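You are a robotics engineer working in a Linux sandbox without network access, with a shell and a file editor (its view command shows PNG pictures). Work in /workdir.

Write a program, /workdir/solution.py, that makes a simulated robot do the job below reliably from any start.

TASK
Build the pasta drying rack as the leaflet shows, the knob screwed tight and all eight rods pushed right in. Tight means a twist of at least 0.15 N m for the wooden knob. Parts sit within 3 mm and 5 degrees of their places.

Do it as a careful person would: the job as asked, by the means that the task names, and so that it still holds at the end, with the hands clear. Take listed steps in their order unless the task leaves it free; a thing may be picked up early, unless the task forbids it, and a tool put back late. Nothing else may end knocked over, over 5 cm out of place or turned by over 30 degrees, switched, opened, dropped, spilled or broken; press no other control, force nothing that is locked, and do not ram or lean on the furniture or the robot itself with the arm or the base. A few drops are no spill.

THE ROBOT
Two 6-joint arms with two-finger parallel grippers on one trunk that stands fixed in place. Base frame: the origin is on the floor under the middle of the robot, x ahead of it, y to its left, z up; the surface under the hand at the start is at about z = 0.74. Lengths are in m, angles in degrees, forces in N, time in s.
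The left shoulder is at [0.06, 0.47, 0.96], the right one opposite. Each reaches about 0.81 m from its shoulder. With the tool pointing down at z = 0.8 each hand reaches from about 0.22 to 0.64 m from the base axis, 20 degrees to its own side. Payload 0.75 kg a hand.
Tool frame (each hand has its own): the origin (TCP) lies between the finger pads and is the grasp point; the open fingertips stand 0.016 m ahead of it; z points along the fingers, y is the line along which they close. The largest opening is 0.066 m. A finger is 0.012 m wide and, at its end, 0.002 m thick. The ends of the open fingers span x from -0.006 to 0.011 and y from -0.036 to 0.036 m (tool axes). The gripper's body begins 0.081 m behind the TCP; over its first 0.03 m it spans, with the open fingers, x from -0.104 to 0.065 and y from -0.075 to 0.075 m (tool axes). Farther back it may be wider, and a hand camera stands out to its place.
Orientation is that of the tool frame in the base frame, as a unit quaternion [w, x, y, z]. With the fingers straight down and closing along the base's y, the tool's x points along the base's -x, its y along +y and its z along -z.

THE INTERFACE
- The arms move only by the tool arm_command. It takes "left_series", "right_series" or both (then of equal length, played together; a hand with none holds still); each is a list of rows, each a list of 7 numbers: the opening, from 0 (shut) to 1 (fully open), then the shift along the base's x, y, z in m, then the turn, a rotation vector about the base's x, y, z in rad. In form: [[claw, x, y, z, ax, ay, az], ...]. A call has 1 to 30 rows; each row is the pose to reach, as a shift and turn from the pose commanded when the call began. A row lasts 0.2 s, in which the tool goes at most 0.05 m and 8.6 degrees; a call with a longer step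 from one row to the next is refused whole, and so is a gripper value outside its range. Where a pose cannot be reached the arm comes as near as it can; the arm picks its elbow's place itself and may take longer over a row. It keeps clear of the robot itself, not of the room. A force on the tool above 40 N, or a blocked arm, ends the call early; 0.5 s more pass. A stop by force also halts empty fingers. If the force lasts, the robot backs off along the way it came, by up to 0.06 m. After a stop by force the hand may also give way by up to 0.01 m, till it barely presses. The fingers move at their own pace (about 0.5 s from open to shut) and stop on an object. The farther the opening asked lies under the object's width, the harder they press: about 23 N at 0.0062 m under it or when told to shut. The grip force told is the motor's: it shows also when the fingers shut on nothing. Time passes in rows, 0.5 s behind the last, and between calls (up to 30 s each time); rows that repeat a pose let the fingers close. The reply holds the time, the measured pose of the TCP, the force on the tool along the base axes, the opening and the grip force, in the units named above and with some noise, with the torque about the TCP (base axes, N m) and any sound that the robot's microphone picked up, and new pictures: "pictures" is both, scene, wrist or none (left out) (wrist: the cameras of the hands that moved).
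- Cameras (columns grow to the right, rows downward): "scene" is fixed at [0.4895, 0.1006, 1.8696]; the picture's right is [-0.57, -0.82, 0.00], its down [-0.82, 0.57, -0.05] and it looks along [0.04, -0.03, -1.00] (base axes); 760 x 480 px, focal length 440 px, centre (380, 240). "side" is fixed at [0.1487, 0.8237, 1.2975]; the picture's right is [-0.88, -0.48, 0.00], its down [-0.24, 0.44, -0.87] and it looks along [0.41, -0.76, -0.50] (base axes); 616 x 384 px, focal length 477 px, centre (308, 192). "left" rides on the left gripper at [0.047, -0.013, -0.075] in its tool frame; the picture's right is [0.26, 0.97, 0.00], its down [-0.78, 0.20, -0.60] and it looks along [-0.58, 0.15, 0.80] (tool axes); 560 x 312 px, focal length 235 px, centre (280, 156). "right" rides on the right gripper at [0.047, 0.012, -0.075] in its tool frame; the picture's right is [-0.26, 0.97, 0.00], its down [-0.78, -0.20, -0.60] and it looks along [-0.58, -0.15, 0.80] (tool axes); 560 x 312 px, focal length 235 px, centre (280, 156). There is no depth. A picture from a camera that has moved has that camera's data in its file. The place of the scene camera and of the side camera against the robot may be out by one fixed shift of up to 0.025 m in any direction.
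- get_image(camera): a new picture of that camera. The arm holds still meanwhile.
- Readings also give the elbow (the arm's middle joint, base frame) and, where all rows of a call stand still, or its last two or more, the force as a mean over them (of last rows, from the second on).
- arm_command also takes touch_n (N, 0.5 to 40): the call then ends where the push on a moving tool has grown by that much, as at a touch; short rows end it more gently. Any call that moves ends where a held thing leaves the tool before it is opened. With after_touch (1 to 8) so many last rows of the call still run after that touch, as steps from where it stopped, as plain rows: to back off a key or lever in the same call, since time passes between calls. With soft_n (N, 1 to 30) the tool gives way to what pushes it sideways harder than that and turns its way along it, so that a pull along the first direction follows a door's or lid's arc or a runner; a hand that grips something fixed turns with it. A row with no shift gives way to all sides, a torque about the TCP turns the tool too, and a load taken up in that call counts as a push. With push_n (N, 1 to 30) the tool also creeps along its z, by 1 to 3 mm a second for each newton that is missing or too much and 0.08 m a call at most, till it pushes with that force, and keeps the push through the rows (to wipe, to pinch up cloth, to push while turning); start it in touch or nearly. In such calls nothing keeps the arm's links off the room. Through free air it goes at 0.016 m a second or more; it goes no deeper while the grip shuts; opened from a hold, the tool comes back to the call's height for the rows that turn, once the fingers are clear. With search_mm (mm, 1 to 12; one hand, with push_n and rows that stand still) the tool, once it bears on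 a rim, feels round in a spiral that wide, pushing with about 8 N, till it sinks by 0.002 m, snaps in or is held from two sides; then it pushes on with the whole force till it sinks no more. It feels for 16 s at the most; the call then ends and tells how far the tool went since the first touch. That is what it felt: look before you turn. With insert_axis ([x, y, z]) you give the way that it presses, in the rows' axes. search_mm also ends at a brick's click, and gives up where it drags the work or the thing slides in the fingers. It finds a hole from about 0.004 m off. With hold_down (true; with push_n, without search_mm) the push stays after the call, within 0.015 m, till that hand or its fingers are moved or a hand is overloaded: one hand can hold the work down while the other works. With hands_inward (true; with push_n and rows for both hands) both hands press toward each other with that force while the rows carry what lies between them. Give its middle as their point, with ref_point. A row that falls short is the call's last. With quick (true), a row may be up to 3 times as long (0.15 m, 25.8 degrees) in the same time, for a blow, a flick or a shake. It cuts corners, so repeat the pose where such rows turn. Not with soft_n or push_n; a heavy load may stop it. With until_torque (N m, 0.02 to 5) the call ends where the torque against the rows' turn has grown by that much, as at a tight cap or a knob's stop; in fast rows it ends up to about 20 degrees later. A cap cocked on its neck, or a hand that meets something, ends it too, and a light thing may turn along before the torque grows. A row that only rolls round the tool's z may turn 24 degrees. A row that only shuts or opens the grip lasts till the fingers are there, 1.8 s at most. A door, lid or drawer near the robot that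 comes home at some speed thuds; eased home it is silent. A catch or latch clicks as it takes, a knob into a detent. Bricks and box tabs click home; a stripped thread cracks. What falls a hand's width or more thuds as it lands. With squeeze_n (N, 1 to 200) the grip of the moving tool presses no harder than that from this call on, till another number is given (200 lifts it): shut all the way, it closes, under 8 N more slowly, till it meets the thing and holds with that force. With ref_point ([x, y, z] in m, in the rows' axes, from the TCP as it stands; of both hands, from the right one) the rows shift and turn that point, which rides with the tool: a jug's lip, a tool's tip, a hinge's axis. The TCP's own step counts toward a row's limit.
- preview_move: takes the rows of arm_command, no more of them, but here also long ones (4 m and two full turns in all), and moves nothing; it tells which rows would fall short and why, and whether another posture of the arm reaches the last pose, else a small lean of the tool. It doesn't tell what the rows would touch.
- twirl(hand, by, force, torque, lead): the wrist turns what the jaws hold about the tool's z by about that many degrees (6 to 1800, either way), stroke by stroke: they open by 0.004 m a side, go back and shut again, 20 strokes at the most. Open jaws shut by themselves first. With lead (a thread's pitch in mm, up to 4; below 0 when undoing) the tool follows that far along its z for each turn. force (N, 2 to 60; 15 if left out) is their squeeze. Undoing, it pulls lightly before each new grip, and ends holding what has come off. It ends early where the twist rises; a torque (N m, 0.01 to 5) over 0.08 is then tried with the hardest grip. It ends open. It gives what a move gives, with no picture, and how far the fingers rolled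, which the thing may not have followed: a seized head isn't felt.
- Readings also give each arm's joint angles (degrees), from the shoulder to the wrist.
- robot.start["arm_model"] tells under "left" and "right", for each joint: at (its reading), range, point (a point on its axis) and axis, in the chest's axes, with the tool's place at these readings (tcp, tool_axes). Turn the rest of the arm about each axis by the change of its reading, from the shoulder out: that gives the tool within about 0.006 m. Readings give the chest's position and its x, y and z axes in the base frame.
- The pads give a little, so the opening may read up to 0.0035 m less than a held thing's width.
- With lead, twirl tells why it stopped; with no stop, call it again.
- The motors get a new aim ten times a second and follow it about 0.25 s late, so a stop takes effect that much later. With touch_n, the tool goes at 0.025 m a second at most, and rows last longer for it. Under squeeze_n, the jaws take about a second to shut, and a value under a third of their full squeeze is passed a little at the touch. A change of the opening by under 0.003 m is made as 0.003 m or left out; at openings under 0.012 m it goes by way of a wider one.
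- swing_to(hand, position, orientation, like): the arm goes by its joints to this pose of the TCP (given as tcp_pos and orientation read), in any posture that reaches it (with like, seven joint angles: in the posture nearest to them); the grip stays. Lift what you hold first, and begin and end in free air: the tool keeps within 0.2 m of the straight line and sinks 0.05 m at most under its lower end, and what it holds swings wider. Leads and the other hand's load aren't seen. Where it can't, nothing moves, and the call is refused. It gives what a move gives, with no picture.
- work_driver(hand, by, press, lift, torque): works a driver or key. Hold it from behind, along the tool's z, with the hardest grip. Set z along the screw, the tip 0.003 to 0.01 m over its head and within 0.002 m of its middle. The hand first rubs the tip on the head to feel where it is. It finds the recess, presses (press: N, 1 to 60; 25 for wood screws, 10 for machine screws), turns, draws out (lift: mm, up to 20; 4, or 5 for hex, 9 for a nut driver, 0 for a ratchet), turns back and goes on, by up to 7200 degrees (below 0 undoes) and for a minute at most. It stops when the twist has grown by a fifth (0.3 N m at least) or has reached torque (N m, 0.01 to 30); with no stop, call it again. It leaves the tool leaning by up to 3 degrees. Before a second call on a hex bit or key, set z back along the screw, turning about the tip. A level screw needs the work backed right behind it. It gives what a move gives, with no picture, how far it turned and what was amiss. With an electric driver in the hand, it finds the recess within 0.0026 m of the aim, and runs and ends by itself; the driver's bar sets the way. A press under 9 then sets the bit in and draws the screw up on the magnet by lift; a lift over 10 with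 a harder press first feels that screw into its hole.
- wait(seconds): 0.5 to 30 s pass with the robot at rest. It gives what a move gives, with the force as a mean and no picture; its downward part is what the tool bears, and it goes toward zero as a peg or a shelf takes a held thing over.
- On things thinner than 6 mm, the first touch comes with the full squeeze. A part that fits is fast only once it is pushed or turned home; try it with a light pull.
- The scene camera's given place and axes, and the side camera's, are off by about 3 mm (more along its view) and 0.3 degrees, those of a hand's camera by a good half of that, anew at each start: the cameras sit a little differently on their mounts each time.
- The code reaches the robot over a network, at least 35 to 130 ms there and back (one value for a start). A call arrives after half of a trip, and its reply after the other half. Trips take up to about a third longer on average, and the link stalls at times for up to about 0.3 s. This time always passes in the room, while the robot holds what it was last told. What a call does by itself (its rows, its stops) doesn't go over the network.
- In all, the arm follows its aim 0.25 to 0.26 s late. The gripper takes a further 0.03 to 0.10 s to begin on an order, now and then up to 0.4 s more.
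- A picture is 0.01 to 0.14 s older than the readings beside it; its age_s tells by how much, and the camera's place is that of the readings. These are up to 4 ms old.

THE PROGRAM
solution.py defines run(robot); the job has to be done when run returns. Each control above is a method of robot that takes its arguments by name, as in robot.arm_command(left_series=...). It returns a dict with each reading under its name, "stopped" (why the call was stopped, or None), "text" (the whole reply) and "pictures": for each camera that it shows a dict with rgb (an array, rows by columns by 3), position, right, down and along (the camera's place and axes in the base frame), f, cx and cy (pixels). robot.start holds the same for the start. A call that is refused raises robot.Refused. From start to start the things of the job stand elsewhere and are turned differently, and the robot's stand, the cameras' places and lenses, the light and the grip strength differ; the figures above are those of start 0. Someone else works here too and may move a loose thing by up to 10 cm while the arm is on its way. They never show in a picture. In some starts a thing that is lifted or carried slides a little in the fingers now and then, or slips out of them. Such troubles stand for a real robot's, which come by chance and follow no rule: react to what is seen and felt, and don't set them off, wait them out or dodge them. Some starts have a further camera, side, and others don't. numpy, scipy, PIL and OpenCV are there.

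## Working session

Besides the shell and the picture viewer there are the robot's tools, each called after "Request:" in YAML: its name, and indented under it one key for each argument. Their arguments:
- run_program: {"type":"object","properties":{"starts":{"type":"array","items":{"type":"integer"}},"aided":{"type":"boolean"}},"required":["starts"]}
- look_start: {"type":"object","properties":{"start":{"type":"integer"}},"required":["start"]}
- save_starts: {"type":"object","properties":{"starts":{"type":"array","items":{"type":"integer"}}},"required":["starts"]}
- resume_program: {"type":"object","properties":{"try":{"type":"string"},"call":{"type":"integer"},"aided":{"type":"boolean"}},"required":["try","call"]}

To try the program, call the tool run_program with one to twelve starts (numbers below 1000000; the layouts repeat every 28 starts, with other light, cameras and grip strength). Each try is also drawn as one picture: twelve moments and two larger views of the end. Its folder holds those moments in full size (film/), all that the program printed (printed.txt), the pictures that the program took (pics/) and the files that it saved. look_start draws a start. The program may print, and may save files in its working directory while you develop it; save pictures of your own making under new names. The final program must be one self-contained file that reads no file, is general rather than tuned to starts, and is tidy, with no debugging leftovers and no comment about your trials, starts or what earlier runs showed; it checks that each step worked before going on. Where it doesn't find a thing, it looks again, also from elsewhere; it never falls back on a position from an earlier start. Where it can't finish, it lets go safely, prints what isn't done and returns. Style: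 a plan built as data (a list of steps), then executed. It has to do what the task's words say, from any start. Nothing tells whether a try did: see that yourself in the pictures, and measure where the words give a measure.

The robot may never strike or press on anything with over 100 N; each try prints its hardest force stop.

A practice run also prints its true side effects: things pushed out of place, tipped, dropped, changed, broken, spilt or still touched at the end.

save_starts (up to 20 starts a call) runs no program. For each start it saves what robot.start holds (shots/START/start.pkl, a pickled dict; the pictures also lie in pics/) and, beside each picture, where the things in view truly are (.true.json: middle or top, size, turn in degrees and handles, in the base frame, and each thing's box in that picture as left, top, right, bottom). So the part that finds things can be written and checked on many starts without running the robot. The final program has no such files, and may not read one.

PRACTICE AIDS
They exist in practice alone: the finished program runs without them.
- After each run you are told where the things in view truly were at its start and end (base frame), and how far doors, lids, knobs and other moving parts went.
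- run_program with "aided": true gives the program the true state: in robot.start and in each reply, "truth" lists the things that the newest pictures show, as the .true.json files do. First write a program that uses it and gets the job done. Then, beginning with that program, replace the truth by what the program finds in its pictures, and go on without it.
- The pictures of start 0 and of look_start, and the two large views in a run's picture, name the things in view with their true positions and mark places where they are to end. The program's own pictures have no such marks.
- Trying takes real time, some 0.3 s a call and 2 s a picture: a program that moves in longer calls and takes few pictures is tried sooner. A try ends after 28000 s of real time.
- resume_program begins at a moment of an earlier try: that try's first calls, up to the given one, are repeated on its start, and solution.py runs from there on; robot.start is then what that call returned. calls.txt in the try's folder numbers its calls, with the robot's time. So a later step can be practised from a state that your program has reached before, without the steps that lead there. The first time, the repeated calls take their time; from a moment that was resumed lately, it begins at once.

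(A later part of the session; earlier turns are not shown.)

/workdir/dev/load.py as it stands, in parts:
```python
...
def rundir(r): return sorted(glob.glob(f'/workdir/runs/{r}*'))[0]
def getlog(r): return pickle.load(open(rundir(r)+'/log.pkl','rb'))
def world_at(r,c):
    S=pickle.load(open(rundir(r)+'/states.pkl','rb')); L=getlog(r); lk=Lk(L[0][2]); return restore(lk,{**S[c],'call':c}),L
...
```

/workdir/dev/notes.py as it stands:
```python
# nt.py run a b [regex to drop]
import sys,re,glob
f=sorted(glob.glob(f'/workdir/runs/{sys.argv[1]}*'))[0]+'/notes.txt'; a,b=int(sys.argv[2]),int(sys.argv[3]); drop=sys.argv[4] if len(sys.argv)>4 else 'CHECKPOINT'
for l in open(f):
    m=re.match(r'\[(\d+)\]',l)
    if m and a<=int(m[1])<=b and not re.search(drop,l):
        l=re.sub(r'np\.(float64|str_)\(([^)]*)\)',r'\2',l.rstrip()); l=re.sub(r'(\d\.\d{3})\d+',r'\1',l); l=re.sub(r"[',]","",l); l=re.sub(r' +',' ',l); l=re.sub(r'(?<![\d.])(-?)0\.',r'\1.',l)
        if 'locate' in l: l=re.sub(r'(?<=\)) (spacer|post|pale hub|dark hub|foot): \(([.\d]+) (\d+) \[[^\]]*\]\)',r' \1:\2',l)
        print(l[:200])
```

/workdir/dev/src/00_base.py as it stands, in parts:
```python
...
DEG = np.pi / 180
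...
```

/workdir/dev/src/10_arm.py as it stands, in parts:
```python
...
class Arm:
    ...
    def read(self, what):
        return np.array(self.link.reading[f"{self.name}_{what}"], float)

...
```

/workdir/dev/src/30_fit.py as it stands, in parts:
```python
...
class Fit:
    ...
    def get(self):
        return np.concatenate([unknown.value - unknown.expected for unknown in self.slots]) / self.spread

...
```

Request:
run_program:
  starts: [112,113,114,115,117,118,119,120,121,122,125,135]
  aided: true

```text
start 112: the program ran to its end; ended at 540 s after 240 calls; force stops 0; side effects: none; picture: runs/031_start112/film.png
truly, at the start (base frame, m): marble foot middle [0.481, 0.09, 0.752], turned 59.0 degrees; square post middle [0.816, 0.268, 0.886], turned -117.0 degrees; pale hub middle [0.668, 0.109, 0.753], turned -173.0 degrees; green spacer middle [0.557, -0.363, 0.751], turned 119.0 degrees; dark hub middle [0.697, 0.429, 0.753], turned -40.0 degrees; rod middle [0.529, 0.435, 0.76], turned -93.0 degrees; rod middle [0.527, 0.395, 0.76], turned -93.0 degrees; rod middle [0.525, 0.355, 0.76], turned -93.0 degrees; rod middle [0.523, 0.315, 0.76], turned -93.0 degrees; rod middle [0.559, -0.163, 0.76], turned -113.0 degrees; rod middle [0.544, -0.2, 0.76], turned -113.0 degrees; rod middle [0.528, -0.237, 0.76], turned -113.0 degrees; rod middle [0.513, -0.274, 0.76], turned -113.0 degrees; wooden knob middle [0.765, -0.37, 0.755], turned -179.0 degrees; rod rest middle [0.536, -0.218, 0.749], turned -113.0 degrees
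truly, at the end (base frame, m): marble foot middle [0.331, 0.083, 0.752], turned 55.0 degrees; square post middle [0.33, 0.083, 0.88], turned 145.0 degrees; pale hub middle [0.331, 0.083, 0.942], turned 145.0 degrees; green spacer middle [0.33, 0.083, 0.966], turned 55.0 degrees; dark hub middle [0.33, 0.083, 0.99], turned 11.0 degrees; rod middle [0.529, 0.435, 0.76], turned -93.0 degrees; rod middle [0.527, 0.395, 0.76], turned -93.0 degrees; rod middle [0.525, 0.355, 0.76], turned -93.0 degrees; rod middle [0.523, 0.315, 0.76], turned -93.0 degrees; rod middle [0.559, -0.163, 0.76], turned -113.0 degrees; rod middle [0.544, -0.2, 0.76], turned -113.0 degrees; rod middle [0.528, -0.237, 0.76], turned -113.0 degrees; rod middle [0.513, -0.274, 0.76], turned -113.0 degrees; wooden knob middle [0.861, -0.394, 0.755], turned -178.0 degrees; rod rest middle [0.526, 0.375, 0.749], turned -93.0 degrees
Stopped: the knob is out of reach. Not done: set the knob on the post; screw the knob tight; push rod 1 into the pale hub; push rod 2 into the pale hub; push rod 3 into the pale hub; push rod 4 into the pale hub; push rod 1 into the dark hub; push rod 2 into the dark hub; push rod 3 into the dark hub; push rod 4 into the dark hub; check the rods.

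start 113: the program ran to its end; ended at 2113 s after 1097 calls; force stops 0; side effects: none; picture: runs/031_start113/film.png
truly, at the start (base frame, m): marble foot middle [0.53, 0.115, 0.752], turned 89.0 degrees; square post middle [0.706, 0.257, 0.886], turned -73.0 degrees; pale hub middle [0.519, -0.107, 0.753], turned 54.0 degrees; green spacer middle [0.563, -0.26, 0.751], turned 4.0 degrees; dark hub middle [0.582, 0.349, 0.753], turned -105.0 degrees; rod middle [0.41, 0.355, 0.76], turned -81.0 degrees; rod middle [0.416, 0.315, 0.76], turned -81.0 degrees; rod middle [0.422, 0.276, 0.76], turned -81.0 degrees; rod middle [0.428, 0.236, 0.76], turned -81.0 degrees; rod middle [0.392, -0.238, 0.76], turned -108.0 degrees; rod middle [0.38, -0.276, 0.76], turned -108.0 degrees; rod middle [0.368, -0.314, 0.76], turned -108.0 degrees; rod middle [0.356, -0.352, 0.76], turned -108.0 degrees; wooden knob middle [0.683, -0.497, 0.755], turned -16.0 degrees; rod rest middle [0.419, 0.296, 0.749], turned -81.0 degrees; rod rest middle [0.374, -0.295, 0.749], turned -108.0 degrees
truly, at the end (base frame, m): marble foot middle [0.308, 0.063, 0.752], turned 85.0 degrees; square post middle [0.308, 0.063, 0.88], turned 175.0 degrees; pale hub middle [0.308, 0.063, 0.942], turned 174.0 degrees; green spacer middle [0.309, 0.063, 0.966], turned -6.0 degrees; dark hub middle [0.308, 0.064, 0.99], turned 129.0 degrees; rod middle [0.385, 0.124, 0.986], turned 129.0 degrees; rod middle [0.245, 0.139, 0.986], turned -141.0 degrees; rod middle [0.21, 0.076, 0.938], turned -105.0 degrees; rod middle [0.319, 0.161, 0.938], turned -6.0 degrees; rod middle [0.297, -0.035, 0.938], turned 174.0 degrees; rod middle [0.371, -0.012, 0.986], turned 39.0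 degrees; rod middle [0.232, 0.001, 0.986], turned 129.0 degrees; rod middle [0.406, 0.053, 0.939], turned 176.0 degrees; wooden knob middle [0.308, 0.063, 1.018], turned 62.0 degrees; rod rest middle [0.373, -0.297, 0.749], turned -107.0 degrees; rod rest middle [0.42, 0.292, 0.749], turned -82.0 degrees
The rack is built.

start 114: the program ran to its end; ended at 1311 s after 703 calls; force stops 0; side effects: sp rod5 is still touched; picture: runs/031_start114/film.png
truly, at the start (base frame, m): marble foot middle [0.376, 0.097, 0.752], turned 90.0 degrees; square post middle [0.789, 0.274, 0.886], turned -80.0 degrees; pale hub middle [0.541, 0.068, 0.753], turned 116.0 degrees; green spacer middle [0.643, -0.374, 0.751], turned 167.0 degrees; dark hub middle [0.522, 0.425, 0.753], turned -30.0 degrees; rod middle [0.442, 0.331, 0.76], turned -94.0 degrees; rod middle [0.44, 0.291, 0.76], turned -94.0 degrees; rod middle [0.437, 0.251, 0.76], turned -94.0 degrees; rod middle [0.434, 0.211, 0.76], turned -94.0 degrees; rod middle [0.479, -0.184, 0.76], turned -103.0 degrees; rod middle [0.47, -0.223, 0.76], turned -103.0 degrees; rod middle [0.461, -0.262, 0.76], turned -103.0 degrees; rod middle [0.452, -0.301, 0.76], turned -103.0 degrees; wooden knob middle [0.771, -0.317, 0.755], turned -101.0 degrees; rod rest middle [0.438, 0.271, 0.749], turned -94.0 degrees; rod rest middle [0.466, -0.242, 0.749], turned -103.0 degrees
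truly, at the end (base frame, m): marble foot middle [0.376, 0.097, 0.752], turned 90.0 degrees; square post middle [0.376, 0.097, 0.88], turned -180.0 degrees; pale hub middle [0.376, 0.097, 0.942], turned 180.0 degrees; green spacer middle [0.376, 0.096, 0.966], turned 179.0 degrees; dark hub middle [0.376, 0.097, 0.99], turned -45.0 degrees; rod middle [0.442, 0.331, 0.76], turned -94.0 degrees; rod middle [0.44, 0.291, 0.76], turned -94.0 degrees; rod middle [0.278, 0.101, 0.938], turned -100.0 degrees; rod middle [0.377, 0.195, 0.938], turned 0.0 degrees; rod middle [0.376, -0.002, 0.938], turned -93.0 degrees; rod middle [0.258, -0.517, 1.055], turned 73.0 degrees; rod middle [0.461, -0.264, 0.76], turned -102.0 degrees; rod middle [0.452, -0.303, 0.76], turned -102.0 degrees; wooden knob middle [0.376, 0.097, 1.018], turned -65.0 degrees; rod rest middle [0.438, 0.271, 0.749], turned -94.0 degrees
Stopped: there is no place to put the rod 7 down. Not done: push rod 4 into the pale hub; push rod 1 into the dark hub; push rod 2 into the dark hub; push rod 3 into the dark hub; push rod 4 into the dark hub; check the rods.

start 115: the program ran to its end; ended at 1280 s after 620 calls; force stops 0; side effects: sp rod4 is still touched; picture: runs/031_start115/film.png
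truly, at the start (base frame, m): marble foot middle [0.565, 0.003, 0.752], turned 44.0 degrees; square post middle [0.641, 0.238, 0.886], turned -85.0 degrees; pale hub middle [0.498, -0.156, 0.753], turned -96.0 degrees; green spacer middle [0.405, -0.161, 0.751], turned -121.0 degrees; dark hub middle [0.463, 0.453, 0.753], turned -73.0 degrees; rod middle [0.393, 0.306, 0.76], turned -92.0 degrees; rod middle [0.391, 0.266, 0.76], turned -92.0 degrees; rod middle [0.39, 0.226, 0.76], turned -92.0 degrees; rod middle [0.389, 0.186, 0.76], turned -92.0 degrees; rod middle [0.526, -0.274, 0.76], turned -80.0 degrees; rod middle [0.533, -0.314, 0.76], turned -80.0 degrees; rod middle [0.541, -0.353, 0.76], turned -80.0 degrees; rod middle [0.548, -0.392, 0.76], turned -80.0 degrees; wooden knob middle [0.701, -0.498, 0.755], turned 122.0 degrees; rod rest middle [0.537, -0.333, 0.749], turned -80.0 degrees; rod rest middle [0.391, 0.246, 0.749], turned -92.0 degrees
truly, at the end (base frame, m): marble foot middle [0.335, -0.09, 0.752], turned 42.0 degrees; square post middle [0.43, -0.091, 0.778], turned -122.0 degrees; pale hub middle [0.431, -0.029, 0.781], turned -124.0 degrees; green spacer middle [0.432, -0.005, 0.782], turned 58.0 degrees; dark hub middle [0.432, 0.019, 0.783], turned 176.0 degrees; rod middle [0.392, 0.307, 0.76], turned -91.0 degrees; rod middle [0.391, 0.267, 0.76], turned -91.0 degrees; rod middle [0.39, 0.227, 0.76], turned -91.0 degrees; rod middle [0.331, -0.026, 0.773], turned -92.0 degrees; rod middle [0.264, -0.514, 1.063], turned -107.0 degrees; rod middle [0.533, -0.314, 0.76], turned -80.0 degrees; rod middle [0.541, -0.353, 0.76], turned -80.0 degrees; rod middle [0.548, -0.392, 0.76], turned -80.0 degrees; wooden knob middle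 [0.432, 0.048, 0.784], turned -34.0 degrees; rod rest middle [0.391, 0.247, 0.749], turned -91.0 degrees
Stopped: the rod 5 and its place are not both to be seen. Not done: push rod 2 into the pale hub; push rod 3 into the pale hub; push rod 4 into the pale hub; push rod 1 into the dark hub; push rod 2 into the dark hub; push rod 3 into the dark hub; push rod 4 into the dark hub; check the rods.

start 117: the program ran to its end; ended at 1567 s after 807 calls; force stops 0; side effects: none; picture: runs/031_start117/film.png
truly, at the start (base frame, m): marble foot middle [0.553, 0.022, 0.752], turned 53.0 degrees; square post middle [0.77, 0.15, 0.886], turned -97.0 degrees; pale hub middle [0.41, -0.186, 0.753], turned 81.0 degrees; green spacer middle [0.513, -0.135, 0.751], turned 25.0 degrees; dark hub middle [0.738, 0.307, 0.753], turned -80.0 degrees; rod middle [0.53, 0.31, 0.76], turned -66.0 degrees; rod middle [0.546, 0.273, 0.76], turned -66.0 degrees; rod middle [0.562, 0.236, 0.76], turned -66.0 degrees; rod middle [0.578, 0.2, 0.76], turned -66.0 degrees; rod middle [0.616, -0.222, 0.76], turned -98.0 degrees; rod middle [0.611, -0.262, 0.76], turned -98.0 degrees; rod middle [0.605, -0.302, 0.76], turned -98.0 degrees; rod middle [0.6, -0.341, 0.76], turned -98.0 degrees; wooden knob middle [0.715, -0.446, 0.755], turned -102.0 degrees; rod rest middle [0.554, 0.255, 0.749], turned -66.0 degrees
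truly, at the end (base frame, m): marble foot middle [0.348, 0.087, 0.752], turned 69.0 degrees; square post middle [0.348, 0.087, 0.88], turned 159.0 degrees; pale hub middle [0.348, 0.087, 0.942], turned 69.0 degrees; green spacer middle [0.348, 0.087, 0.966], turned -21.0 degrees; dark hub middle [0.348, 0.087, 0.99], turned -156.0 degrees; rod middle [0.438, 0.125, 0.986], turned -66.0 degrees; rod middle [0.309, 0.177, 0.986], turned -155.0 degrees; rod middle [0.257, 0.123, 0.938], turned -111.0 degrees; rod middle [0.385, 0.178, 0.939], turned 158.0 degrees; rod middle [0.315, -0.006, 0.938], turned -12.0 degrees; rod middle [0.44, 0.052, 0.938], turned -22.0 degrees; rod middle [0.391, -0.002, 0.986], turned 25.0 degrees; rod middle [0.258, 0.047, 0.986], turned -65.0 degrees; wooden knob middle [0.348, 0.087, 1.018], turned -81.0 degrees
The rack is built.

start 118: the program ran to its end; ended at 516 s after 209 calls; force stops 0; side effects: none; picture: runs/031_start118/film.png
truly, at the start (base frame, m): marble foot middle [0.383, -0.108, 0.752], turned -178.0 degrees; square post middle [0.671, 0.243, 0.886], turned -117.0 degrees; pale hub middle [0.628, -0.408, 0.753], turned 89.0 degrees; green spacer middle [0.593, -0.167, 0.751], turned 148.0 degrees; dark hub middle [0.656, 0.352, 0.753], turned -95.0 degrees; rod middle [0.344, 0.192, 0.76], turned -76.0 degrees; rod middle [0.354, 0.153, 0.76], turned -76.0 degrees; rod middle [0.364, 0.114, 0.76], turned -76.0 degrees; rod middle [0.374, 0.076, 0.76], turned -76.0 degrees; rod middle [0.466, -0.255, 0.76], turned -97.0 degrees; rod middle [0.461, -0.295, 0.76], turned -97.0 degrees; rod middle [0.456, -0.335, 0.76], turned -97.0 degrees; rod middle [0.451, -0.374, 0.76], turned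 -97.0 degrees; wooden knob middle [0.682, -0.478, 0.755], turned 134.0 degrees; rod rest middle [0.359, 0.134, 0.749], turned -76.0 degrees; rod rest middle [0.459, -0.315, 0.749], turned -97.0 degrees
truly, at the end (base frame, m): marble foot middle [0.383, -0.108, 0.752], turned -178.0 degrees; square post middle [0.384, -0.108, 0.88], turned -178.0 degrees; pale hub middle [0.384, -0.108, 0.942], turned 2.0 degrees; green spacer middle [0.384, -0.109, 0.966], turned 92.0 degrees; dark hub middle [0.556, 0.321, 0.753], turned -173.0 degrees; rod middle [0.344, 0.192, 0.76], turned -76.0 degrees; rod middle [0.354, 0.153, 0.76], turned -76.0 degrees; rod middle [0.364, 0.114, 0.76], turned -76.0 degrees; rod middle [0.374, 0.076, 0.76], turned -76.0 degrees; rod middle [0.466, -0.255, 0.76], turned -97.0 degrees; rod middle [0.461, -0.295, 0.76], turned -97.0 degrees; rod middle [0.456, -0.335, 0.76], turned -97.0 degrees; rod middle [0.451, -0.374, 0.76], turned -97.0 degrees; wooden knob middle [0.682, -0.478, 0.755], turned 134.0 degrees; rod rest middle [0.459, -0.315, 0.749], turned -97.0 degrees
Stopped: the dark hub is not where it was. Not done: slide the dark hub onto the post; set the knob on the post; screw the knob tight; push rod 1 into the pale hub; push rod 2 into the pale hub; push rod 3 into the pale hub; push rod 4 into the pale hub; push rod 1 into the dark hub; push rod 2 into the dark hub; push rod 3 into the dark hub; push rod 4 into the dark hub; check the rods.

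start 119: the program ran to its end; ended at 1925 s after 1010 calls; force stops 0; side effects: none; picture: runs/031_start119/film.png
truly, at the start (base frame, m): marble foot middle [0.586, 0.157, 0.752], turned 70.0 degrees; square post middle [0.656, 0.318, 0.886], turned -90.0 degrees; pale hub middle [0.605, -0.054, 0.753], turned 156.0 degrees; green spacer middle [0.456, -0.051, 0.751], turned 23.0 degrees; dark hub middle [0.701, 0.554, 0.753], turned -33.0 degrees; rod middle [0.428, 0.425, 0.76], turned -58.0 degrees; rod middle [0.45, 0.392, 0.76], turned -58.0 degrees; rod middle [0.471, 0.358, 0.76], turned -58.0 degrees; rod middle [0.492, 0.324, 0.76], turned -58.0 degrees; rod middle [0.431, -0.171, 0.76], turned -115.0 degrees; rod middle [0.415, -0.207, 0.76], turned -115.0 degrees; rod middle [0.398, -0.243, 0.76], turned -115.0 degrees; rod middle [0.381, -0.279, 0.76], turned -115.0 degrees; wooden knob middle [0.664, -0.16, 0.755], turned -69.0 degrees; rod rest middle [0.406, -0.225, 0.749], turned -115.0 degrees
truly, at the end (base frame, m): marble foot middle [0.324, 0.085, 0.752], turned 63.0 degrees; square post middle [0.324, 0.085, 0.88], turned 153.0 degrees; pale hub middle [0.325, 0.086, 0.942], turned 153.0 degrees; green spacer middle [0.324, 0.085, 0.966], turned -27.0 degrees; dark hub middle [0.325, 0.086, 0.99], turned 18.0 degrees; rod middle [0.418, 0.115, 0.986], turned -71.0 degrees; rod middle [0.293, 0.178, 0.987], turned 18.0 degrees; rod middle [0.236, 0.13, 0.938], turned -117.0 degrees; rod middle [0.369, 0.173, 0.939], turned 153.0 degrees; rod middle [0.281, -0.003, 0.938], turned -32.0 degrees; rod middle [0.413, 0.042, 0.938], turned 154.0 degrees; rod middle [0.356, -0.007, 0.986], turned 19.0 degrees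; rod middle [0.231, 0.056, 0.986], turned -72.0 degrees; wooden knob middle [0.324, 0.085, 1.018], turned -54.0 degrees; rod rest middle [0.46, 0.375, 0.749], turned -58.0 degrees
The rack is built.

start 120: the program ran to its end; ended at 1500 s after 763 calls; force stops 0; side effects: none; picture: runs/031_start120/film.png
truly, at the start (base frame, m): marble foot middle [0.531, 0.158, 0.752], turned -106.0 degrees; square post middle [0.666, 0.385, 0.886], turned -95.0 degrees; pale hub middle [0.577, -0.175, 0.753], turned -24.0 degrees; green spacer middle [0.615, -0.323, 0.751], turned -69.0 degrees; dark hub middle [0.662, 0.516, 0.753], turned 111.0 degrees; rod middle [0.485, 0.441, 0.76], turned -87.0 degrees; rod middle [0.487, 0.401, 0.76], turned -87.0 degrees; rod middle [0.489, 0.361, 0.76], turned -87.0 degrees; rod middle [0.491, 0.321, 0.76], turned -87.0 degrees; rod middle [0.377, -0.118, 0.76], turned -78.0 degrees; rod middle [0.386, -0.157, 0.76], turned -78.0 degrees; rod middle [0.394, -0.196, 0.76], turned -78.0 degrees; rod middle [0.402, -0.236, 0.76], turned -78.0 degrees; wooden knob middle [0.672, -0.299, 0.755], turned 126.0 degrees; rod rest middle [0.39, -0.177, 0.749], turned -78.0 degrees; rod rest middle [0.488, 0.381, 0.749], turned -87.0 degrees
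truly, at the end (base frame, m): marble foot middle [0.315, 0.079, 0.752], turned -108.0 degrees; square post middle [0.315, 0.079, 0.88], turned 162.0 degrees; pale hub middle [0.316, 0.079, 0.942], turned -18.0 degrees; green spacer middle [0.315, 0.079, 0.966], turned -19.0 degrees; dark hub middle [0.315, 0.079, 0.99], turned 117.0 degrees; rod middle [0.404, 0.122, 0.986], turned 117.0 degrees; rod middle [0.271, 0.167, 0.986], turned -153.0 degrees; rod middle [0.221, 0.109, 0.938], turned -109.0 degrees; rod middle [0.348, 0.172, 0.938], turned 161.0 degrees; rod middle [0.283, -0.014, 0.939], turned -18.0 degrees; rod middle [0.409, 0.049, 0.938], turned 70.0 degrees; rod middle [0.36, -0.008, 0.987], turned 26.0 degrees; rod middle [0.227, 0.035, 0.987], turned -62.0 degrees; wooden knob middle [0.315, 0.079, 1.018], turned -179.0 degrees; rod rest middle [0.488, 0.379, 0.749], turned -87.0 degrees
The rack is built.

start 121: the program ran to its end; ended at 1475 s after 772 calls; force stops 0; side effects: none; picture: runs/031_start121/film.png
truly, at the start (base frame, m): marble foot middle [0.454, -0.051, 0.752], turned 102.0 degrees; square post middle [0.563, 0.15, 0.886], turned -54.0 degrees; pale hub middle [0.646, -0.094, 0.753], turned 31.0 degrees; green spacer middle [0.679, -0.224, 0.751], turned -105.0 degrees; dark hub middle [0.675, 0.154, 0.753], turned -96.0 degrees; rod middle [0.442, 0.395, 0.76], turned -93.0 degrees; rod middle [0.44, 0.355, 0.76], turned -93.0 degrees; rod middle [0.438, 0.315, 0.76], turned -93.0 degrees; rod middle [0.435, 0.275, 0.76], turned -93.0 degrees; rod middle [0.418, -0.202, 0.76], turned -69.0 degrees; rod middle [0.432, -0.24, 0.76], turned -69.0 degrees; rod middle [0.446, -0.277, 0.76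], turned -69.0 degrees; rod middle [0.461, -0.314, 0.76], turned -69.0 degrees; wooden knob middle [0.646, -0.428, 0.755], turned -55.0 degrees; rod rest middle [0.439, -0.258, 0.749], turned -69.0 degrees; post holder middle [0.563, 0.15, 0.755], turned -54.0 degrees
truly, at the end (base frame, m): marble foot middle [0.327, 0.06, 0.752], turned 105.0 degrees; square post middle [0.327, 0.06, 0.88], turned -75.0 degrees; pale hub middle [0.327, 0.06, 0.942], turned 105.0 degrees; green spacer middle [0.327, 0.06, 0.966], turned 15.0 degrees; dark hub middle [0.327, 0.06, 0.99], turned -120.0 degrees; rod middle [0.242, 0.109, 0.986], turned -120.0 degrees; rod middle [0.379, 0.144, 0.986], turned 149.0 degrees; rod middle [0.423, 0.083, 0.938], turned 105.0 degrees; rod middle [0.304, 0.155, 0.938], turned -165.0 degrees; rod middle [0.354, -0.035, 0.939], turned 15.0 degrees; rod middle [0.232, 0.037, 0.939], turned -75.0 degrees; rod middle [0.278, -0.025, 0.986], turned -30.0 degrees; rod middle [0.411, 0.009, 0.987], turned 58.0 degrees; wooden knob middle [0.327, 0.06, 1.018], turned -43.0 degrees; rod rest middle [0.438, 0.333, 0.749], turned -94.0 degrees
The rack is built.

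start 122: the program ran to its end; ended at 1652 s after 833 calls; force stops 0; side effects: none; picture: runs/031_start122/film.png
truly, at the start (base frame, m): marble foot middle [0.506, 0.003, 0.752], turned 2.0 degrees; square post middle [0.716, 0.16, 0.886], turned -76.0 degrees; pale hub middle [0.534, -0.144, 0.753], turned 9.0 degrees; green spacer middle [0.626, -0.103, 0.751], turned -174.0 degrees; dark hub middle [0.579, 0.181, 0.753], turned 166.0 degrees; rod middle [0.407, 0.342, 0.76], turned -91.0 degrees; rod middle [0.406, 0.302, 0.76], turned -91.0 degrees; rod middle [0.405, 0.262, 0.76], turned -91.0 degrees; rod middle [0.404, 0.222, 0.76], turned -91.0 degrees; rod middle [0.488, -0.27, 0.76], turned -94.0 degrees; rod middle [0.485, -0.31, 0.76], turned -94.0 degrees; rod middle [0.482, -0.35, 0.76], turned -94.0 degrees; rod middle [0.479, -0.39, 0.76], turned -94.0 degrees; wooden knob middle [0.63, -0.369, 0.755], turned -165.0 degrees; rod rest middle [0.483, -0.33, 0.749], turned -94.0 degrees; rod rest middle [0.406, 0.282, 0.749], turned -91.0 degrees
truly, at the end (base frame, m): marble foot middle [0.298, -0.053, 0.752], turned 9.0 degrees; square post middle [0.298, -0.053, 0.88], turned -171.0 degrees; pale hub middle [0.298, -0.052, 0.942], turned 10.0 degrees; green spacer middle [0.298, -0.053, 0.966], turned -81.0 degrees; dark hub middle [0.298, -0.053, 0.99], turned 144.0 degrees; rod middle [0.218, 0.005, 0.986], turned -126.0 degrees; rod middle [0.357, 0.026, 0.986], turned 144.0 degrees; rod middle [0.395, -0.036, 0.938], turned -88.0 degrees; rod middle [0.283, 0.045, 0.938], turned 9.0 degrees; rod middle [0.312, -0.15, 0.938], turned 9.0 degrees; rod middle [0.201, -0.069, 0.939], turned -80.0 degrees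; rod middle [0.24, -0.132, 0.986], turned -36.0 degrees; rod middle [0.377, -0.11, 0.988], turned 53.0 degrees; wooden knob middle [0.298, -0.053, 1.018], turned -146.0 degrees; rod rest middle [0.406, 0.281, 0.749], turned -92.0 degrees; rod rest middle [0.483, -0.329, 0.749], turned -94.0 degrees
The rack is built.

start 125: the program ran to its end; ended at 1226 s after 577 calls; force stops 0; side effects: sp rod4 is still touched; picture: runs/031_start125/film.png
truly, at the start (base frame, m): marble foot middle [0.529, 0.174, 0.752], turned 12.0 degrees; square post middle [0.661, 0.485, 0.886], turned -119.0 degrees; pale hub middle [0.619, -0.017, 0.753], turned 86.0 degrees; green spacer middle [0.422, -0.217, 0.751], turned 12.0 degrees; dark hub middle [0.501, 0.578, 0.753], turned 45.0 degrees; rod middle [0.417, 0.443, 0.76], turned -73.0 degrees; rod middle [0.429, 0.405, 0.76], turned -73.0 degrees; rod middle [0.441, 0.367, 0.76], turned -73.0 degrees; rod middle [0.453, 0.329, 0.76], turned -73.0 degrees; rod middle [0.429, 0.009, 0.76], turned -63.0 degrees; rod middle [0.447, -0.027, 0.76], turned -63.0 degrees; rod middle [0.466, -0.063, 0.76], turned -63.0 degrees; rod middle [0.484, -0.098, 0.76], turned -63.0 degrees; wooden knob middle [0.737, -0.189, 0.755], turned -109.0 degrees; rod rest middle [0.457, -0.045, 0.749], turned -63.0 degrees; rod rest middle [0.435, 0.386, 0.749], turned -73.0 degrees
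truly, at the end (base frame, m): marble foot middle [0.324, 0.112, 0.752], turned 16.0 degrees; square post middle [0.324, 0.112, 0.88], turned -74.0 degrees; pale hub middle [0.324, 0.112, 0.942], turned 107.0 degrees; green spacer middle [0.325, 0.112, 0.966], turned 16.0 degrees; dark hub middle [0.325, 0.112, 0.99], turned 61.0 degrees; rod middle [0.417, 0.443, 0.76], turned -73.0 degrees; rod middle [0.429, 0.405, 0.76], turned -73.0 degrees; rod middle [0.441, 0.367, 0.76], turned -73.0 degrees; rod middle [0.453, 0.329, 0.76], turned -73.0 degrees; rod middle [0.259, -0.517, 1.066], turned 76.0 degrees; rod middle [0.448, -0.028, 0.76], turned -63.0 degrees; rod middle [0.466, -0.063, 0.76], turned -63.0 degrees; rod middle [0.484, -0.099, 0.76], turned -63.0 degrees; wooden knob middle [0.325, 0.112, 1.018], turned -113.0 degrees; rod rest middle [0.435, 0.386, 0.749], turned -73.0 degrees
Stopped: there is no place to put the rod 8 down. Not done: push rod 1 into the pale hub; push rod 2 into the pale hub; push rod 3 into the pale hub; push rod 4 into the pale hub; push rod 1 into the dark hub; push rod 2 into the dark hub; push rod 3 into the dark hub; push rod 4 into the dark hub; check the rods.

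start 135: the program ran to its end; ended at 1604 s after 848 calls; force stops 0; side effects: none; picture: runs/031_start135/film.png
truly, at the start (base frame, m): marble foot middle [0.45, 0.011, 0.752], turned 103.0 degrees; square post middle [0.651, 0.288, 0.886], turned -79.0 degrees; pale hub middle [0.678, -0.143, 0.753], turned -133.0 degrees; green spacer middle [0.547, -0.187, 0.751], turned 98.0 degrees; dark hub middle [0.637, 0.054, 0.753], turned 122.0 degrees; rod middle [0.509, 0.387, 0.76], turned -118.0 degrees; rod middle [0.491, 0.352, 0.76], turned -118.0 degrees; rod middle [0.472, 0.317, 0.76], turned -118.0 degrees; rod middle [0.453, 0.281, 0.76], turned -118.0 degrees; rod middle [0.398, -0.135, 0.76], turned -110.0 degrees; rod middle [0.384, -0.172, 0.76], turned -110.0 degrees; rod middle [0.371, -0.21, 0.76], turned -110.0 degrees; rod middle [0.357, -0.248, 0.76], turned -110.0 degrees; wooden knob middle [0.601, -0.346, 0.755], turned 19.0 degrees; rod rest middle [0.377, -0.191, 0.749], turned -110.0 degrees
truly, at the end (base frame, m): marble foot middle [0.32, 0.074, 0.752], turned 105.0 degrees; square post middle [0.32, 0.074, 0.88], turned -75.0 degrees; pale hub middle [0.32, 0.074, 0.942], turned -75.0 degrees; green spacer middle [0.32, 0.075, 0.966], turned -165.0 degrees; dark hub middle [0.32, 0.074, 0.99], turned 60.0 degrees; rod middle [0.235, 0.123, 0.986], turned -120.0 degrees; rod middle [0.369, 0.16, 0.986], turned 150.0 degrees; rod middle [0.415, 0.099, 0.939], turned 106.0 degrees; rod middle [0.294, 0.17, 0.938], turned -165.0 degrees; rod middle [0.345, -0.021, 0.939], turned 15.0 degrees; rod middle [0.224, 0.05, 0.938], turned 105.0 degrees; rod middle [0.271, -0.011, 0.986], turned 150.0 degrees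; rod middle [0.406, 0.026, 0.987], turned -120.0 degrees; wooden knob middle [0.32, 0.074, 1.018], turned 116.0 degrees; rod rest middle [0.481, 0.334, 0.749], turned -118.0 degrees
The rack is built.
```

```bash
cd /workdir; for s in 112 113 114 115 117 118 119 120 121 122 125 135; do echo == $s $(tail -1 runs/031_start$s/notes.txt); grep -E 'TROUBLE|STOP' runs/031_start$s/notes.txt | cut -c1-170; done
```

```text
== 112 [240] real 887 cpu 113 sim 539.1
[217] TROUBLE the knob is not where it was 
[228] TROUBLE the knob is out of reach 
[234] TROUBLE the knob is out of reach 
[240] TROUBLE the knob is out of reach 
== 113 [1097] real 3258 cpu 304 sim 2112.8
[435] STOP arm_command stopped in row 5 (left hand): the torque grew by the amount asked; the commanded pose is now the measured one
== 114 [703] real 2261 cpu 183 sim 1310.8
[385] STOP arm_command stopped in row 6 (left hand): the torque grew by the amount asked; the commanded pose is now the measured one
[687] TROUBLE the rod 7 does not go in 
[695] TROUBLE there is no place to put the rod 7 down 
[699] TROUBLE there is no place to put the rod 7 down 
[703] TROUBLE there is no place to put the rod 7 down 
== 115 [620] real 2160 cpu 189 sim 1280.2
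[82] STOP arm_command stopped in row 19 (left hand): the arm was blocked (hand on something outside); the commanded pose is now the measured one
[86] TROUBLE the left arm was stopped in row 19 (left hand): the arm was blocked (hand on something outside); the commanded pose is now the measured one 
[433] STOP arm_command stopped in row 5 (right hand): the torque grew by the amount asked; the commanded pose is now the measured one
[563] TROUBLE the rod 5 and its place are not both to be seen 
[581] TROUBLE the rod 5 and its place are not both to be seen 
[598] TROUBLE the rod 5 and its place are not both to be seen 
[616] TROUBLE the rod 5 and its place are not both to be seen 
== 117 [807] real 2685 cpu 220 sim 1567.3
[375] STOP arm_command stopped in row 5 (left hand): the torque grew by the amount asked; the commanded pose is now the measured one
== 118 [209] real 878 cpu 96 sim 515.8
[166] TROUBLE the left hand cannot reach there 
[184] TROUBLE the left hand cannot reach there 
[198] TROUBLE the dark hub has to be held in another way 
[208] TROUBLE the dark hub is not where it was 
== 119 [1010] real 3298 cpu 305 sim 1924.5
[365] STOP arm_command stopped in row 5 (left hand): the torque grew by the amount asked; the commanded pose is now the measured one
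[499] TROUBLE the rod 5 does not go in 
== 120 [763] real 2548 cpu 225 sim 1499.7
[347] STOP arm_command stopped in row 5 (left hand): the torque grew by the amount asked; the commanded pose is now the measured one
== 121 [772] real 2518 cpu 218 sim 1475.4
[386] STOP arm_command stopped in row 5 (left hand): the torque grew by the amount asked; the commanded pose is now the measured one
== 122 [833] real 2729 cpu 227 sim 1652.2
[377] STOP arm_command stopped in row 5 (right hand): the torque grew by the amount asked; the commanded pose is now the measured one
== 125 [577] real 1977 cpu 161 sim 1225.5
[247] TROUBLE the fingers have no room at the knob 
[302] TROUBLE the knob is not to be seen on the post 
[323] TROUBLE the knob is not to be seen on the post 
[344] TROUBLE the knob is not to be seen on the post 
[473] STOP arm_command stopped in row 5 (left hand): the torque grew by the amount asked; the commanded pose is now the measured one
[560] TROUBLE the right hand cannot reach there 
[569] TROUBLE there is no place to put the rod 8 down 
[573] TROUBLE there is no place to put the rod 8 down 
[577] TROUBLE there is no place to put the rod 8 down 
== 135 [848] real 2750 cpu 256 sim 1603.5
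[141] TROUBLE the spacer is not where it was 
[383] STOP arm_command stopped in row 5 (left hand): the torque grew by the amount asked; the commanded pose is now the measured one
```

```bash
cd /workdir; python3 dev/notes.py 031_start112 205 230 'settle|CHECKP' | cut -c1-230; echo; python3 dev/notes.py 031_start118 150 210 'settle|CHECKP' | cut -c1-260
```

```text
[205] locate [left right] 1 {dark hub: (.72 283 [.0 .1 .1 -.3 .0 -.2]) post:.75 spacer:.71 pale hub:.72 foot:0}
[205] misfit 4.1 .2 .3
[206] enter 1 True -5.7 .4 .4 ([.33 .083 1.007] 11.0 1)
[208] pushed 5 [.49 .15 .21] ([.33 .083 .99] 11.0 1)
[213] locate [left right] 2.0 {dark hub: (.76 300 [.1 -.2 -.3 .3 .2 .2]) post:.71 spacer:.6 pale hub:.75 foot:0}
[213] shortfall dark hub [-.27 .24 .37] True ([.33 .083 .99] 11.0 0) ([.33 .083 .88] 145.0 0)
[213] STEP set the knob on the post 491.6 99
[214] review knob 1.42
[214] fetch knob 3.1 right [-4.95 -1.39 27.13] 40
[217] locate [right] 1.5 {knob: (.13 12 [-1.5 -2.7 -.1 .0 -.0 .5])}
[217] locate [right] 4 {knob: (.16 15 [-12.8 5.3 -.1 .0 -.0 .6])}
[217] TROUBLE the knob is not where it was
[226] review foot 1.62
[227] search scene [(knob 1.44 [.855 -.396 .74]) (knob 1.52 [.849 -.413 .756])]
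[228] review foot 1.62
[228] review knob 1.39
[228] shift knob
[228] TROUBLE the knob is out of reach

[151] locate [left] 1.5 {dark hub: (.8 163 [-.2 .8 2.7 .3 -.3 .1])}
[153] locate [left] 1.5 {dark hub: (.86 221 [-.2 .1 .4 .2 -.1 .1])}
[155] locate [left] .7 {dark hub: (.85 229 [.6 -.1 .1 .1 -.1 .2])}
[156] closed dark hub 59.3 32.2 [-1.37 -.89 .58] ([.655 .352 .753] -95.0 0)
[158] locate [left] 1.0 {dark hub: (.86 225 [.4 -.5 -.5 -.3 -.1 .4])}
[160] vantage right 3.0
[165] locate [left right] 1 {dark hub: (.83 344 [.0 -.0 .1 -.0 .1 .0]) post:.68 spacer:.76 pale hub:.74 foot:0}
[165] misfit 22.6 .4 1.1
[166] TROUBLE the left hand cannot reach there
[175] review foot 1.53
[175] review knob 1.27
[177] vantage right 3.3
[183] locate [left right] 1 {dark hub: (.81 294 [.1 -.1 -.1 .1 .0 .3]) post:.64 spacer:.82 pale hub:.76 foot:0}
[183] misfit 31.4 2.3 .4
[184] TROUBLE the left hand cannot reach there
[193] review foot 1.51
[193] review knob 1.41
[198] TROUBLE the dark hub has to be held in another way
[204] review foot 1.51
[204] review dark hub 1.74
[204] review knob 1.34
[205] review foot 1.51
[205] review dark hub 1.74
[205] review knob 1.4
[205] fetch dark hub 1.8 left [-5.66 . 21.88] 45
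[208] locate [left] 1.5 {dark hub: (.14 25 [-4.8 1.5 -.4 .0 .0 -3.4])}
[208] locate [left] 4 {dark hub: (.18 30 [-5.1 8.4 -.2 -.0 .0 -3.5])}
[208] TROUBLE the dark hub is not where it was
[209] real 878 cpu 96 sim 515.8
```

```bash
cd /workdir; python3 dev/notes.py 031_start118 140 152 'settle|CHECKP' | cut -c1-200; cat > /tmp/a.py <<'EOF'
exec(open('/workdir/dev/load.py').read())
L=getlog('031_start118')
for i in list(range(160,168))+list(range(180,186))+list(range(193,209)):
    n,k,r=L[i]
    print(i,n,r.get('left_tcp_pos'),r.get('left_joint angles'),[(t['centre'],t['yaw']) for t in r.get('truth',[]) if t['name']=='dark hub'] if n=='get_image' else '')
print(L[0][2]['arm_model']['left']['range'])
S=pickle.load(open(rundir('031_start118')+'/states.pkl','rb')); print({c:s['tag'] for c,s in S.items()}); W,_=world_at('031_start118',158); print(W.arms['left'].zero/DEG)
EOF
python3 /tmp/a.py
```

```text
[140] enter 1 True -8.5 .5 .3 ([.383 -.109 1.002] 92.0 1)
[142] pushed 5 [.37 1.52 .36] ([.384 -.107 .966] 92.0 1)
[147] locate [right left] 2.0 {spacer: (.78 133 [.1 -.1 .1 .1 -.0 .0]) post:.53 pale hub:.77 foot:0}
[147] shortfall spacer [.07 .11 .14] True ([.384 -.108 .966] 92.0 0) ([.384 -.108 .88] -178.0 0)
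[147] STEP slide the dark hub onto the post 359.3 81
[148] review dark hub 1.83
[148] review knob 1.36
[148] fetch dark hub 9.9 left [-4.59 -. 23.32] 35
[151] locate [left] 1.5 {dark hub: (.8 163 [-.2 .8 2.7 .3 -.3 .1])}
160 get_image None None [([0.657, 0.353, 0.803], -95.0)]
161 arm_command [0.6495, 0.341, 0.8178] [14.3, 40.2, 0.0, 85.4, -19.6, 18.3, 23.3] 
162 arm_command [0.6496, 0.341, 0.818] [14.3, 40.2, 0.0, 85.4, -19.6, 18.3, 23.3] 
163 arm_command [0.3746, -0.1148, 1.0485] [66.2, 48.8, 0.0, 23.2, -15.9, 73.2, 22.5] 
164 get_image None None [([0.383, -0.108, 1.035], -134.0)]
165 get_image None None [([0.383, -0.108, 1.035], -134.0)]
166 arm_command [0.374, -0.1164, 1.0221] [66.4, 46.5, 0.0, 32.7, -17.0, 67.0, 25.1] 
167 swing_to [0.3742, -0.116, 1.0213] [66.4, 46.4, 0.0, 32.9, -17.0, 66.9, 25.2] 
180 arm_command [0.4909, 0.1001, 1.1361] [45.2, 22.3, 0.0, 51.7, -13.7, 72.6, 19.0] 
181 arm_command [0.3742, -0.1135, 1.0572] [66.5, 50.3, 0.0, 18.7, -16.6, 76.1, 23.4] 
182 get_image None None [([0.383, -0.106, 1.044], -132.0)]
183 get_image None None [([0.383, -0.106, 1.044], -132.0)]
184 arm_command [0.3743, -0.1157, 1.0359] [66.5, 46.6, 0.0, 30.1, -17.0, 68.7, 25.5] 
185 swing_to [0.3736, -0.1158, 1.037] [66.5, 46.6, 0.0, 29.8, -16.8, 69.0, 25.5] 
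193 get_image None None [([0.286, 0.52, 1.068], -76.0)]
194 arm_command [0.4811, 0.2862, 0.7879] [11.0, 33.6, 0.0, 103.2, 45.9, 44.3, -110.5] 
195 arm_command [0.481, 0.2854, 0.7563] [11.1, 38.1, 0.0, 102.7, 49.2, 41.6, -115.0] 
196 arm_command [0.4809, 0.2853, 0.7562] [11.1, 38.1, 0.0, 102.7, 49.2, 41.6, -115.3] 
197 arm_command [0.4808, 0.2853, 0.7561] [11.1, 38.1, 0.0, 102.7, 49.2, 41.6, -115.4] 
198 arm_command [0.4808, 0.3078, 0.7899] [8.0, 32.8, 0.0, 104.1, 45.4, 45.7, -113.2] 
199 swing_to [0.4812, 0.3079, 0.7898] [8.0, 32.8, 0.0, 104.1, 45.5, 45.5, -113.3] 
200 arm_command [0.4811, 0.3079, 0.7898] [8.0, 32.8, 0.0, 104.2, 45.5, 45.5, -113.3] 
201 swing_to [0.481, 0.3079, 0.7898] [8.0, 32.8, 0.0, 104.2, 45.5, 45.5, -113.3] 
202 arm_command [0.481, 0.3079, 0.7898] [8.0, 32.8, 0.0, 104.2, 45.5, 45.5, -113.3] 
203 arm_command [0.2806, 0.5212, 1.0842] [-7.5, -46.3, 0.0, 128.1, -6.9, 66.7, 7.8] 
204 get_image None None [([0.489, 0.281, 0.753], -176.0)]
205 get_image None None [([0.489, 0.281, 0.753], -176.0)]
206 arm_command [0.2803, 0.521, 1.0838] [-7.4, -46.3, 0.0, 128.2, -6.9, 66.7, 7.8] 
207 arm_command [0.4754, 0.3141, 0.7975] [3.4, 33.6, 0.0, 106.2, 56.6, 51.5, -125.7] 
208 get_image None None [([0.556, 0.321, 0.753], -173.0)]
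[[-175.0, 175.0], [-104.0, 70.0], [0.0, 0.0], [2.0, 178.0], [-175.0, 175.0], [-105.0, 126.0], [-175.0, 175.0]]
{40: 'find the parts', 41: 'bring the foot within reach', 53: 'post picked', 80: 'stand the post in the foot', 91: 'pale hub picked', 114: 'slide the pale hub onto the post', 128: 'spacer picked', 147: 'slide the spacer onto the post', 158: 'dark hub picked', 175: 'dark hub picked', 193: 'dark hub picked'}
[-1.07 -0.48  0.    3.41  2.41 -0.87]
```

```bash
cd /workdir; python3 dev/notes.py 031_start125 238 365 'settle|CHECKP|review' | cut -c1-230
```

```text
[238] pushed 5 [.57 2.12 .11] ([.325 .111 .99] 61.0 0)
[243] locate [left right] 2.0 {dark hub: (.72 287 [.1 -.1 -.1 -.0 .2 -.7]) post:.71 spacer:.68 pale hub:.78 foot:0}
[243] shortfall dark hub [-.13 .09 .78] True ([.324 .112 .99] 60.0 0) ([.324 .112 .88] -74.0 0)
[243] STEP set the knob on the post 572.9 94
[244] fetch knob 7.4 right [ 8.35 5.73 26.14] 50
[247] locate [right] 1.5 {knob: (.66 56 [2.8 -1.5 -.8 -.1 -.1 -3.7])}
[247] TROUBLE the fingers have no room at the knob
[256] fetch knob 8.6 right [ 6.06 8.11 26.15] 50
[260] locate [right] 1.5 {knob: (.66 57 [.1 -.0 .1 .0 -.0 .5])}
[262] locate [right] 1.5 {knob: (.7 68 [.5 .3 -.3 .0 -.2 -1.0])}
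[268] locate [right] .7 {knob: (.56 65 [-.0 -.2 .5 .1 -.3 .2])}
[269] closed knob 30.7 33.4 [ 4.28 -1.19 .82] ([.737 -.188 .756] -109.0 0)
[271] locate [right] 1.0 {knob: (.55 48 [-1.1 .3 .4 .2 -.3 -.6])}
[273] vantage left 1.7
[277] locate [right left] 1 {knob: (.56 78 [.2 .0 -.4 -.5 -.6 .9]) dark hub:.69 spacer:.64 pale hub:.56 post:.56 foot:0}
[277] misfit 18.5 6.9 1.1
[284] locate [right left] 1 {knob: (.52 72 [-.0 .0 .2 .4 .4 -.3]) dark hub:.67 spacer:.66 pale hub:.58 post:.53 foot:0}
[284] misfit 5.1 .4 .8
[285] enter 1 True -8.3 .7 .2 ([.323 .112 1.024] -100.0 0)
[287] pushed 5 [-3.07 .66 .29] ([.324 .112 1.024] -100.0 0)
[292] locate [right left] 2.0 {knob: (.56 81 [-.0 .2 -2.5 -.2 .8 -.0]) dark hub:.67 spacer:.68 pale hub:.56 post:0 foot:0}
[292] shortfall knob [-2.52 .18 .81] True ([.324 .112 1.024] -99.0 0) ([.324 .112 .88] -73.0 0)
[292] STEP screw the knob tight 674.0 105
[295] vantage right 1.6
[300] locate [left right] 1 {knob: (.43 69 [-.1 -.0 -.1 -.1 -.5 .0]) dark hub:.72 spacer:.81 pale hub:.85 post:.79 foot:.97}
[300] locate [left right] 3 {knob: (.42 68 [-.7 .1 1.1 -.1 -.6 .0]) dark hub:.72 spacer:.84 pale hub:.86 post:.65 foot:.97}
[302] locate [left right] 1 {knob: (.47 75 [.1 -.0 -.3 -.0 -.8 .0]) dark hub:.72 spacer:.82 pale hub:.85 post:.45 foot:.94}
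[302] locate [left right] 3 {knob: (.46 74 [.1 .0 -.6 .0 -1.0 .0]) dark hub:.72 spacer:.82 pale hub:.85 post:.49 foot:.95}
[302] TROUBLE the knob is not to be seen on the post
[315] vantage right 2.0
[321] locate [left right] 1 {knob: (.44 73 [.1 .2 -.0 .6 -1.2 .0]) dark hub:.72 spacer:.83 pale hub:.84 post:.63 foot:.93}
[321] locate [left right] 3 {knob: (.45 73 [-.6 -.0 1.0 -.5 -.4 .0]) dark hub:.71 spacer:.83 pale hub:.84 post:.54 foot:.93}
[323] locate [left right] 1 {knob: (.43 69 [-.3 .4 1.0 .7 -.6 .0]) dark hub:.71 spacer:.85 pale hub:.86 post:.56 foot:.89}
[323] locate [left right] 3 {knob: (.43 70 [-.6 .2 .9 .0 -.5 .0]) dark hub:.71 spacer:.85 pale hub:.86 post:.61 foot:.9}
[323] TROUBLE the knob is not to be seen on the post
[336] vantage right 2.3
[342] locate [left right] 1 {knob: (.47 76 [-.4 .5 1.3 .8 -.6 .0]) dark hub:.73 spacer:.85 pale hub:.87 post:.67 foot:.96}
[342] locate [left right] 3 {knob: (.47 77 [-.3 .6 1.0 1.1 -.7 .0]) dark hub:.73 spacer:.85 pale hub:.87 post:.73 foot:.96}
[344] locate [left right] 1 {knob: (.42 68 [.3 .4 -.1 1.2 -1.6 .0]) dark hub:.74 spacer:.84 pale hub:.86 post:.65 foot:.96}
[344] locate [left right] 3 {knob: (.42 68 [.3 .3 -.4 1.0 -1.8 .0]) dark hub:.74 spacer:.84 pale hub:.86 post:.56 foot:.96}
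[344] TROUBLE the knob is not to be seen on the post
[357] vantage right 2.5
[362] locate [left right] 1 {knob: (.53 79 [-.9 1.1 1.1 2.5 .1 .0]) dark hub:.74 spacer:.78 pale hub:.8 post:.84 foot:.95}
```

```bash
cd /workdir; cat dev/fits.py; python3 dev/fits.py 031_start125 2 0.55 300,284; python3 dev/notes.py 031_start125 535 580 'CHECKP|review' | cut -c1-230
```

```text
# fits.py run cols scale [tag | call numbers]
from load import *
F=pickle.load(open(rundir(sys.argv[1])+'/fits.pkl','rb')); sel=sys.argv[4:]; sc=float(sys.argv[3])
sheet([cv2.resize(cv2.imdecode(np.frombuffer(b,np.uint8),1),None,fx=sc,fy=sc,interpolation=cv2.INTER_AREA) for c,t,b in F if not sel or t in sel or str(c) in sel],int(sys.argv[2]))
[535] locate [right left] 1 {rod 8: (.84 114 [-.4 -.0 .5 -.0 .0 .1]) pale hub:.8 spacer:.59 dark hub:.64 post:.66 foot:.72}
[535] misfit 8.1 7.6 5.1
[541] settle 2 [ .98 -.18 -2.75]
[543] locate [right left] 1 {rod 8: (.73 96 [.7 .0 .1 -.0 -.7 -.1]) pale hub:.73 spacer:.71 dark hub:.69 post:.62 foot:.82}
[543] misfit 3.5 3.2 1.5
[549] settle 2 [ 1.37 -1.24 -.43]
[551] locate [right left] 1 {rod 8: (.79 101 [.2 -.0 .1 -.0 -.2 .2]) pale hub:.76 spacer:.52 dark hub:.69 post:.62 foot:.82}
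[551] misfit 2.5 1.0 .4
[554] locate [right left] 2.0 {rod 8: (.8 109 [-.0 -.0 -.0 -.0 2.9 .1]) pale hub:.81 spacer:.76 dark hub:.68 post:.69 foot:.85}
[554] enter 0 True -.6 1.2 .5 -.5 ([.289 .215 .948] -62.0 92) ([.325 .108 .88] -74.0 2)
[557] locate [right left] 2.0 {rod 8: (.72 103 [-.0 .2 .0 .1 5.6 -.5]) pale hub:.8 spacer:.66 dark hub:.68 post:.69 foot:.88}
[557] enter 1 True -.0 .2 .2 -.1 ([.284 .212 .946] -116.0 91) ([.324 .108 .88] -74.0 2)
[560] locate [right left] 2.0 {rod 8: (.7 94 [-.0 -.0 .0 .0 4.1 .0]) pale hub:.78 spacer:.72 dark hub:.68 post:.71 foot:.85}
[560] enter 2 True -.3 3.0 .4 1.7 ([.284 .21 .949] -115.0 93) ([.325 .106 .881] -74.0 2)
[560] TROUBLE the right hand cannot reach there
[569] TROUBLE there is no place to put the rod 8 down
[573] TROUBLE there is no place to put the rod 8 down
[577] TROUBLE there is no place to put the rod 8 down
[577] real 1977 cpu 161 sim 1225.5Traceback (most recent call last):
  File "/workdir/dev/fits.py", line 4, in <module>
    sheet([cv2.resize(cv2.imdecode(np.frombuffer(b,np.uint8),1),None,fx=sc,fy=sc,interpolation=cv2.INTER_AREA) for c,t,b in F if not sel or t in sel or str(c) in sel],int(sys.argv[2]))
    ~~~~~^^^^^^^^^^^^^^^^^^^^^^^^^^^^^^^^^^^^^^^^^^^^^^^^^^^^^^^^^^^^^^^^^^^^^^^^^^^^^^^^^^^^^^^^^^^^^^^^^^^^^^^^^^^^^^^^^^^^^^^^^^^^^^^^^^^^^^^^^^^^^^^^^^^^^^^^^^^^^^^^^^^^^^^^^^^^^^^
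  File "/workdir/dev/load.py", line 9, in sheet
    h=max(i.shape[0] for i in ims);w=max(i.shape[1] for i in ims);S=np.zeros((h*((len(ims)+cols-1)//cols),w*cols,3),np.uint8)
ValueError: max() iterable argument is empty
```

```bash
cd /workdir; python3 dev/fits.py 031_start125 2 0.6 300 551 557;  python3 dev/notes.py 031_start125 490 535 'CHECKP|review|locate' | cut -c1-230
```

```text
[492] settle 2 [ .52 -2.02 -2.52]
[497] settle 1 [ 1.24 -1.23 1.84]
[498] closed rod 8 10.7 33.2 [-1.18 -1.31 1.73] ([.43 .008 .76] -63.0 90)
[502] vantage left 1.3
[508] misfit 20.2 6.4 1.3
[513] settle 2 [ 1.42 -.66 1.28]
[515] misfit 3.2 2.0 .8
[521] settle 2 [ 1.65 -2.07 -.44]
[523] misfit 1.7 .9 .7
[526] enter 0 True -.7 1.3 .9 .5 ([.294 .216 .948] -65.0 92) ([.324 .108 .88] -74.0 2)
[529] enter 1 True -1.7 1.4 .5 .6 ([.289 .214 .948] -63.0 92) ([.324 .107 .881] -74.0 2)
[532] enter 2 True -.7 .8 .8 1.2 ([.285 .212 .947] -102.0 91) ([.324 .107 .881] -74.0 2)
[535] misfit 8.1 7.6 5.1
```

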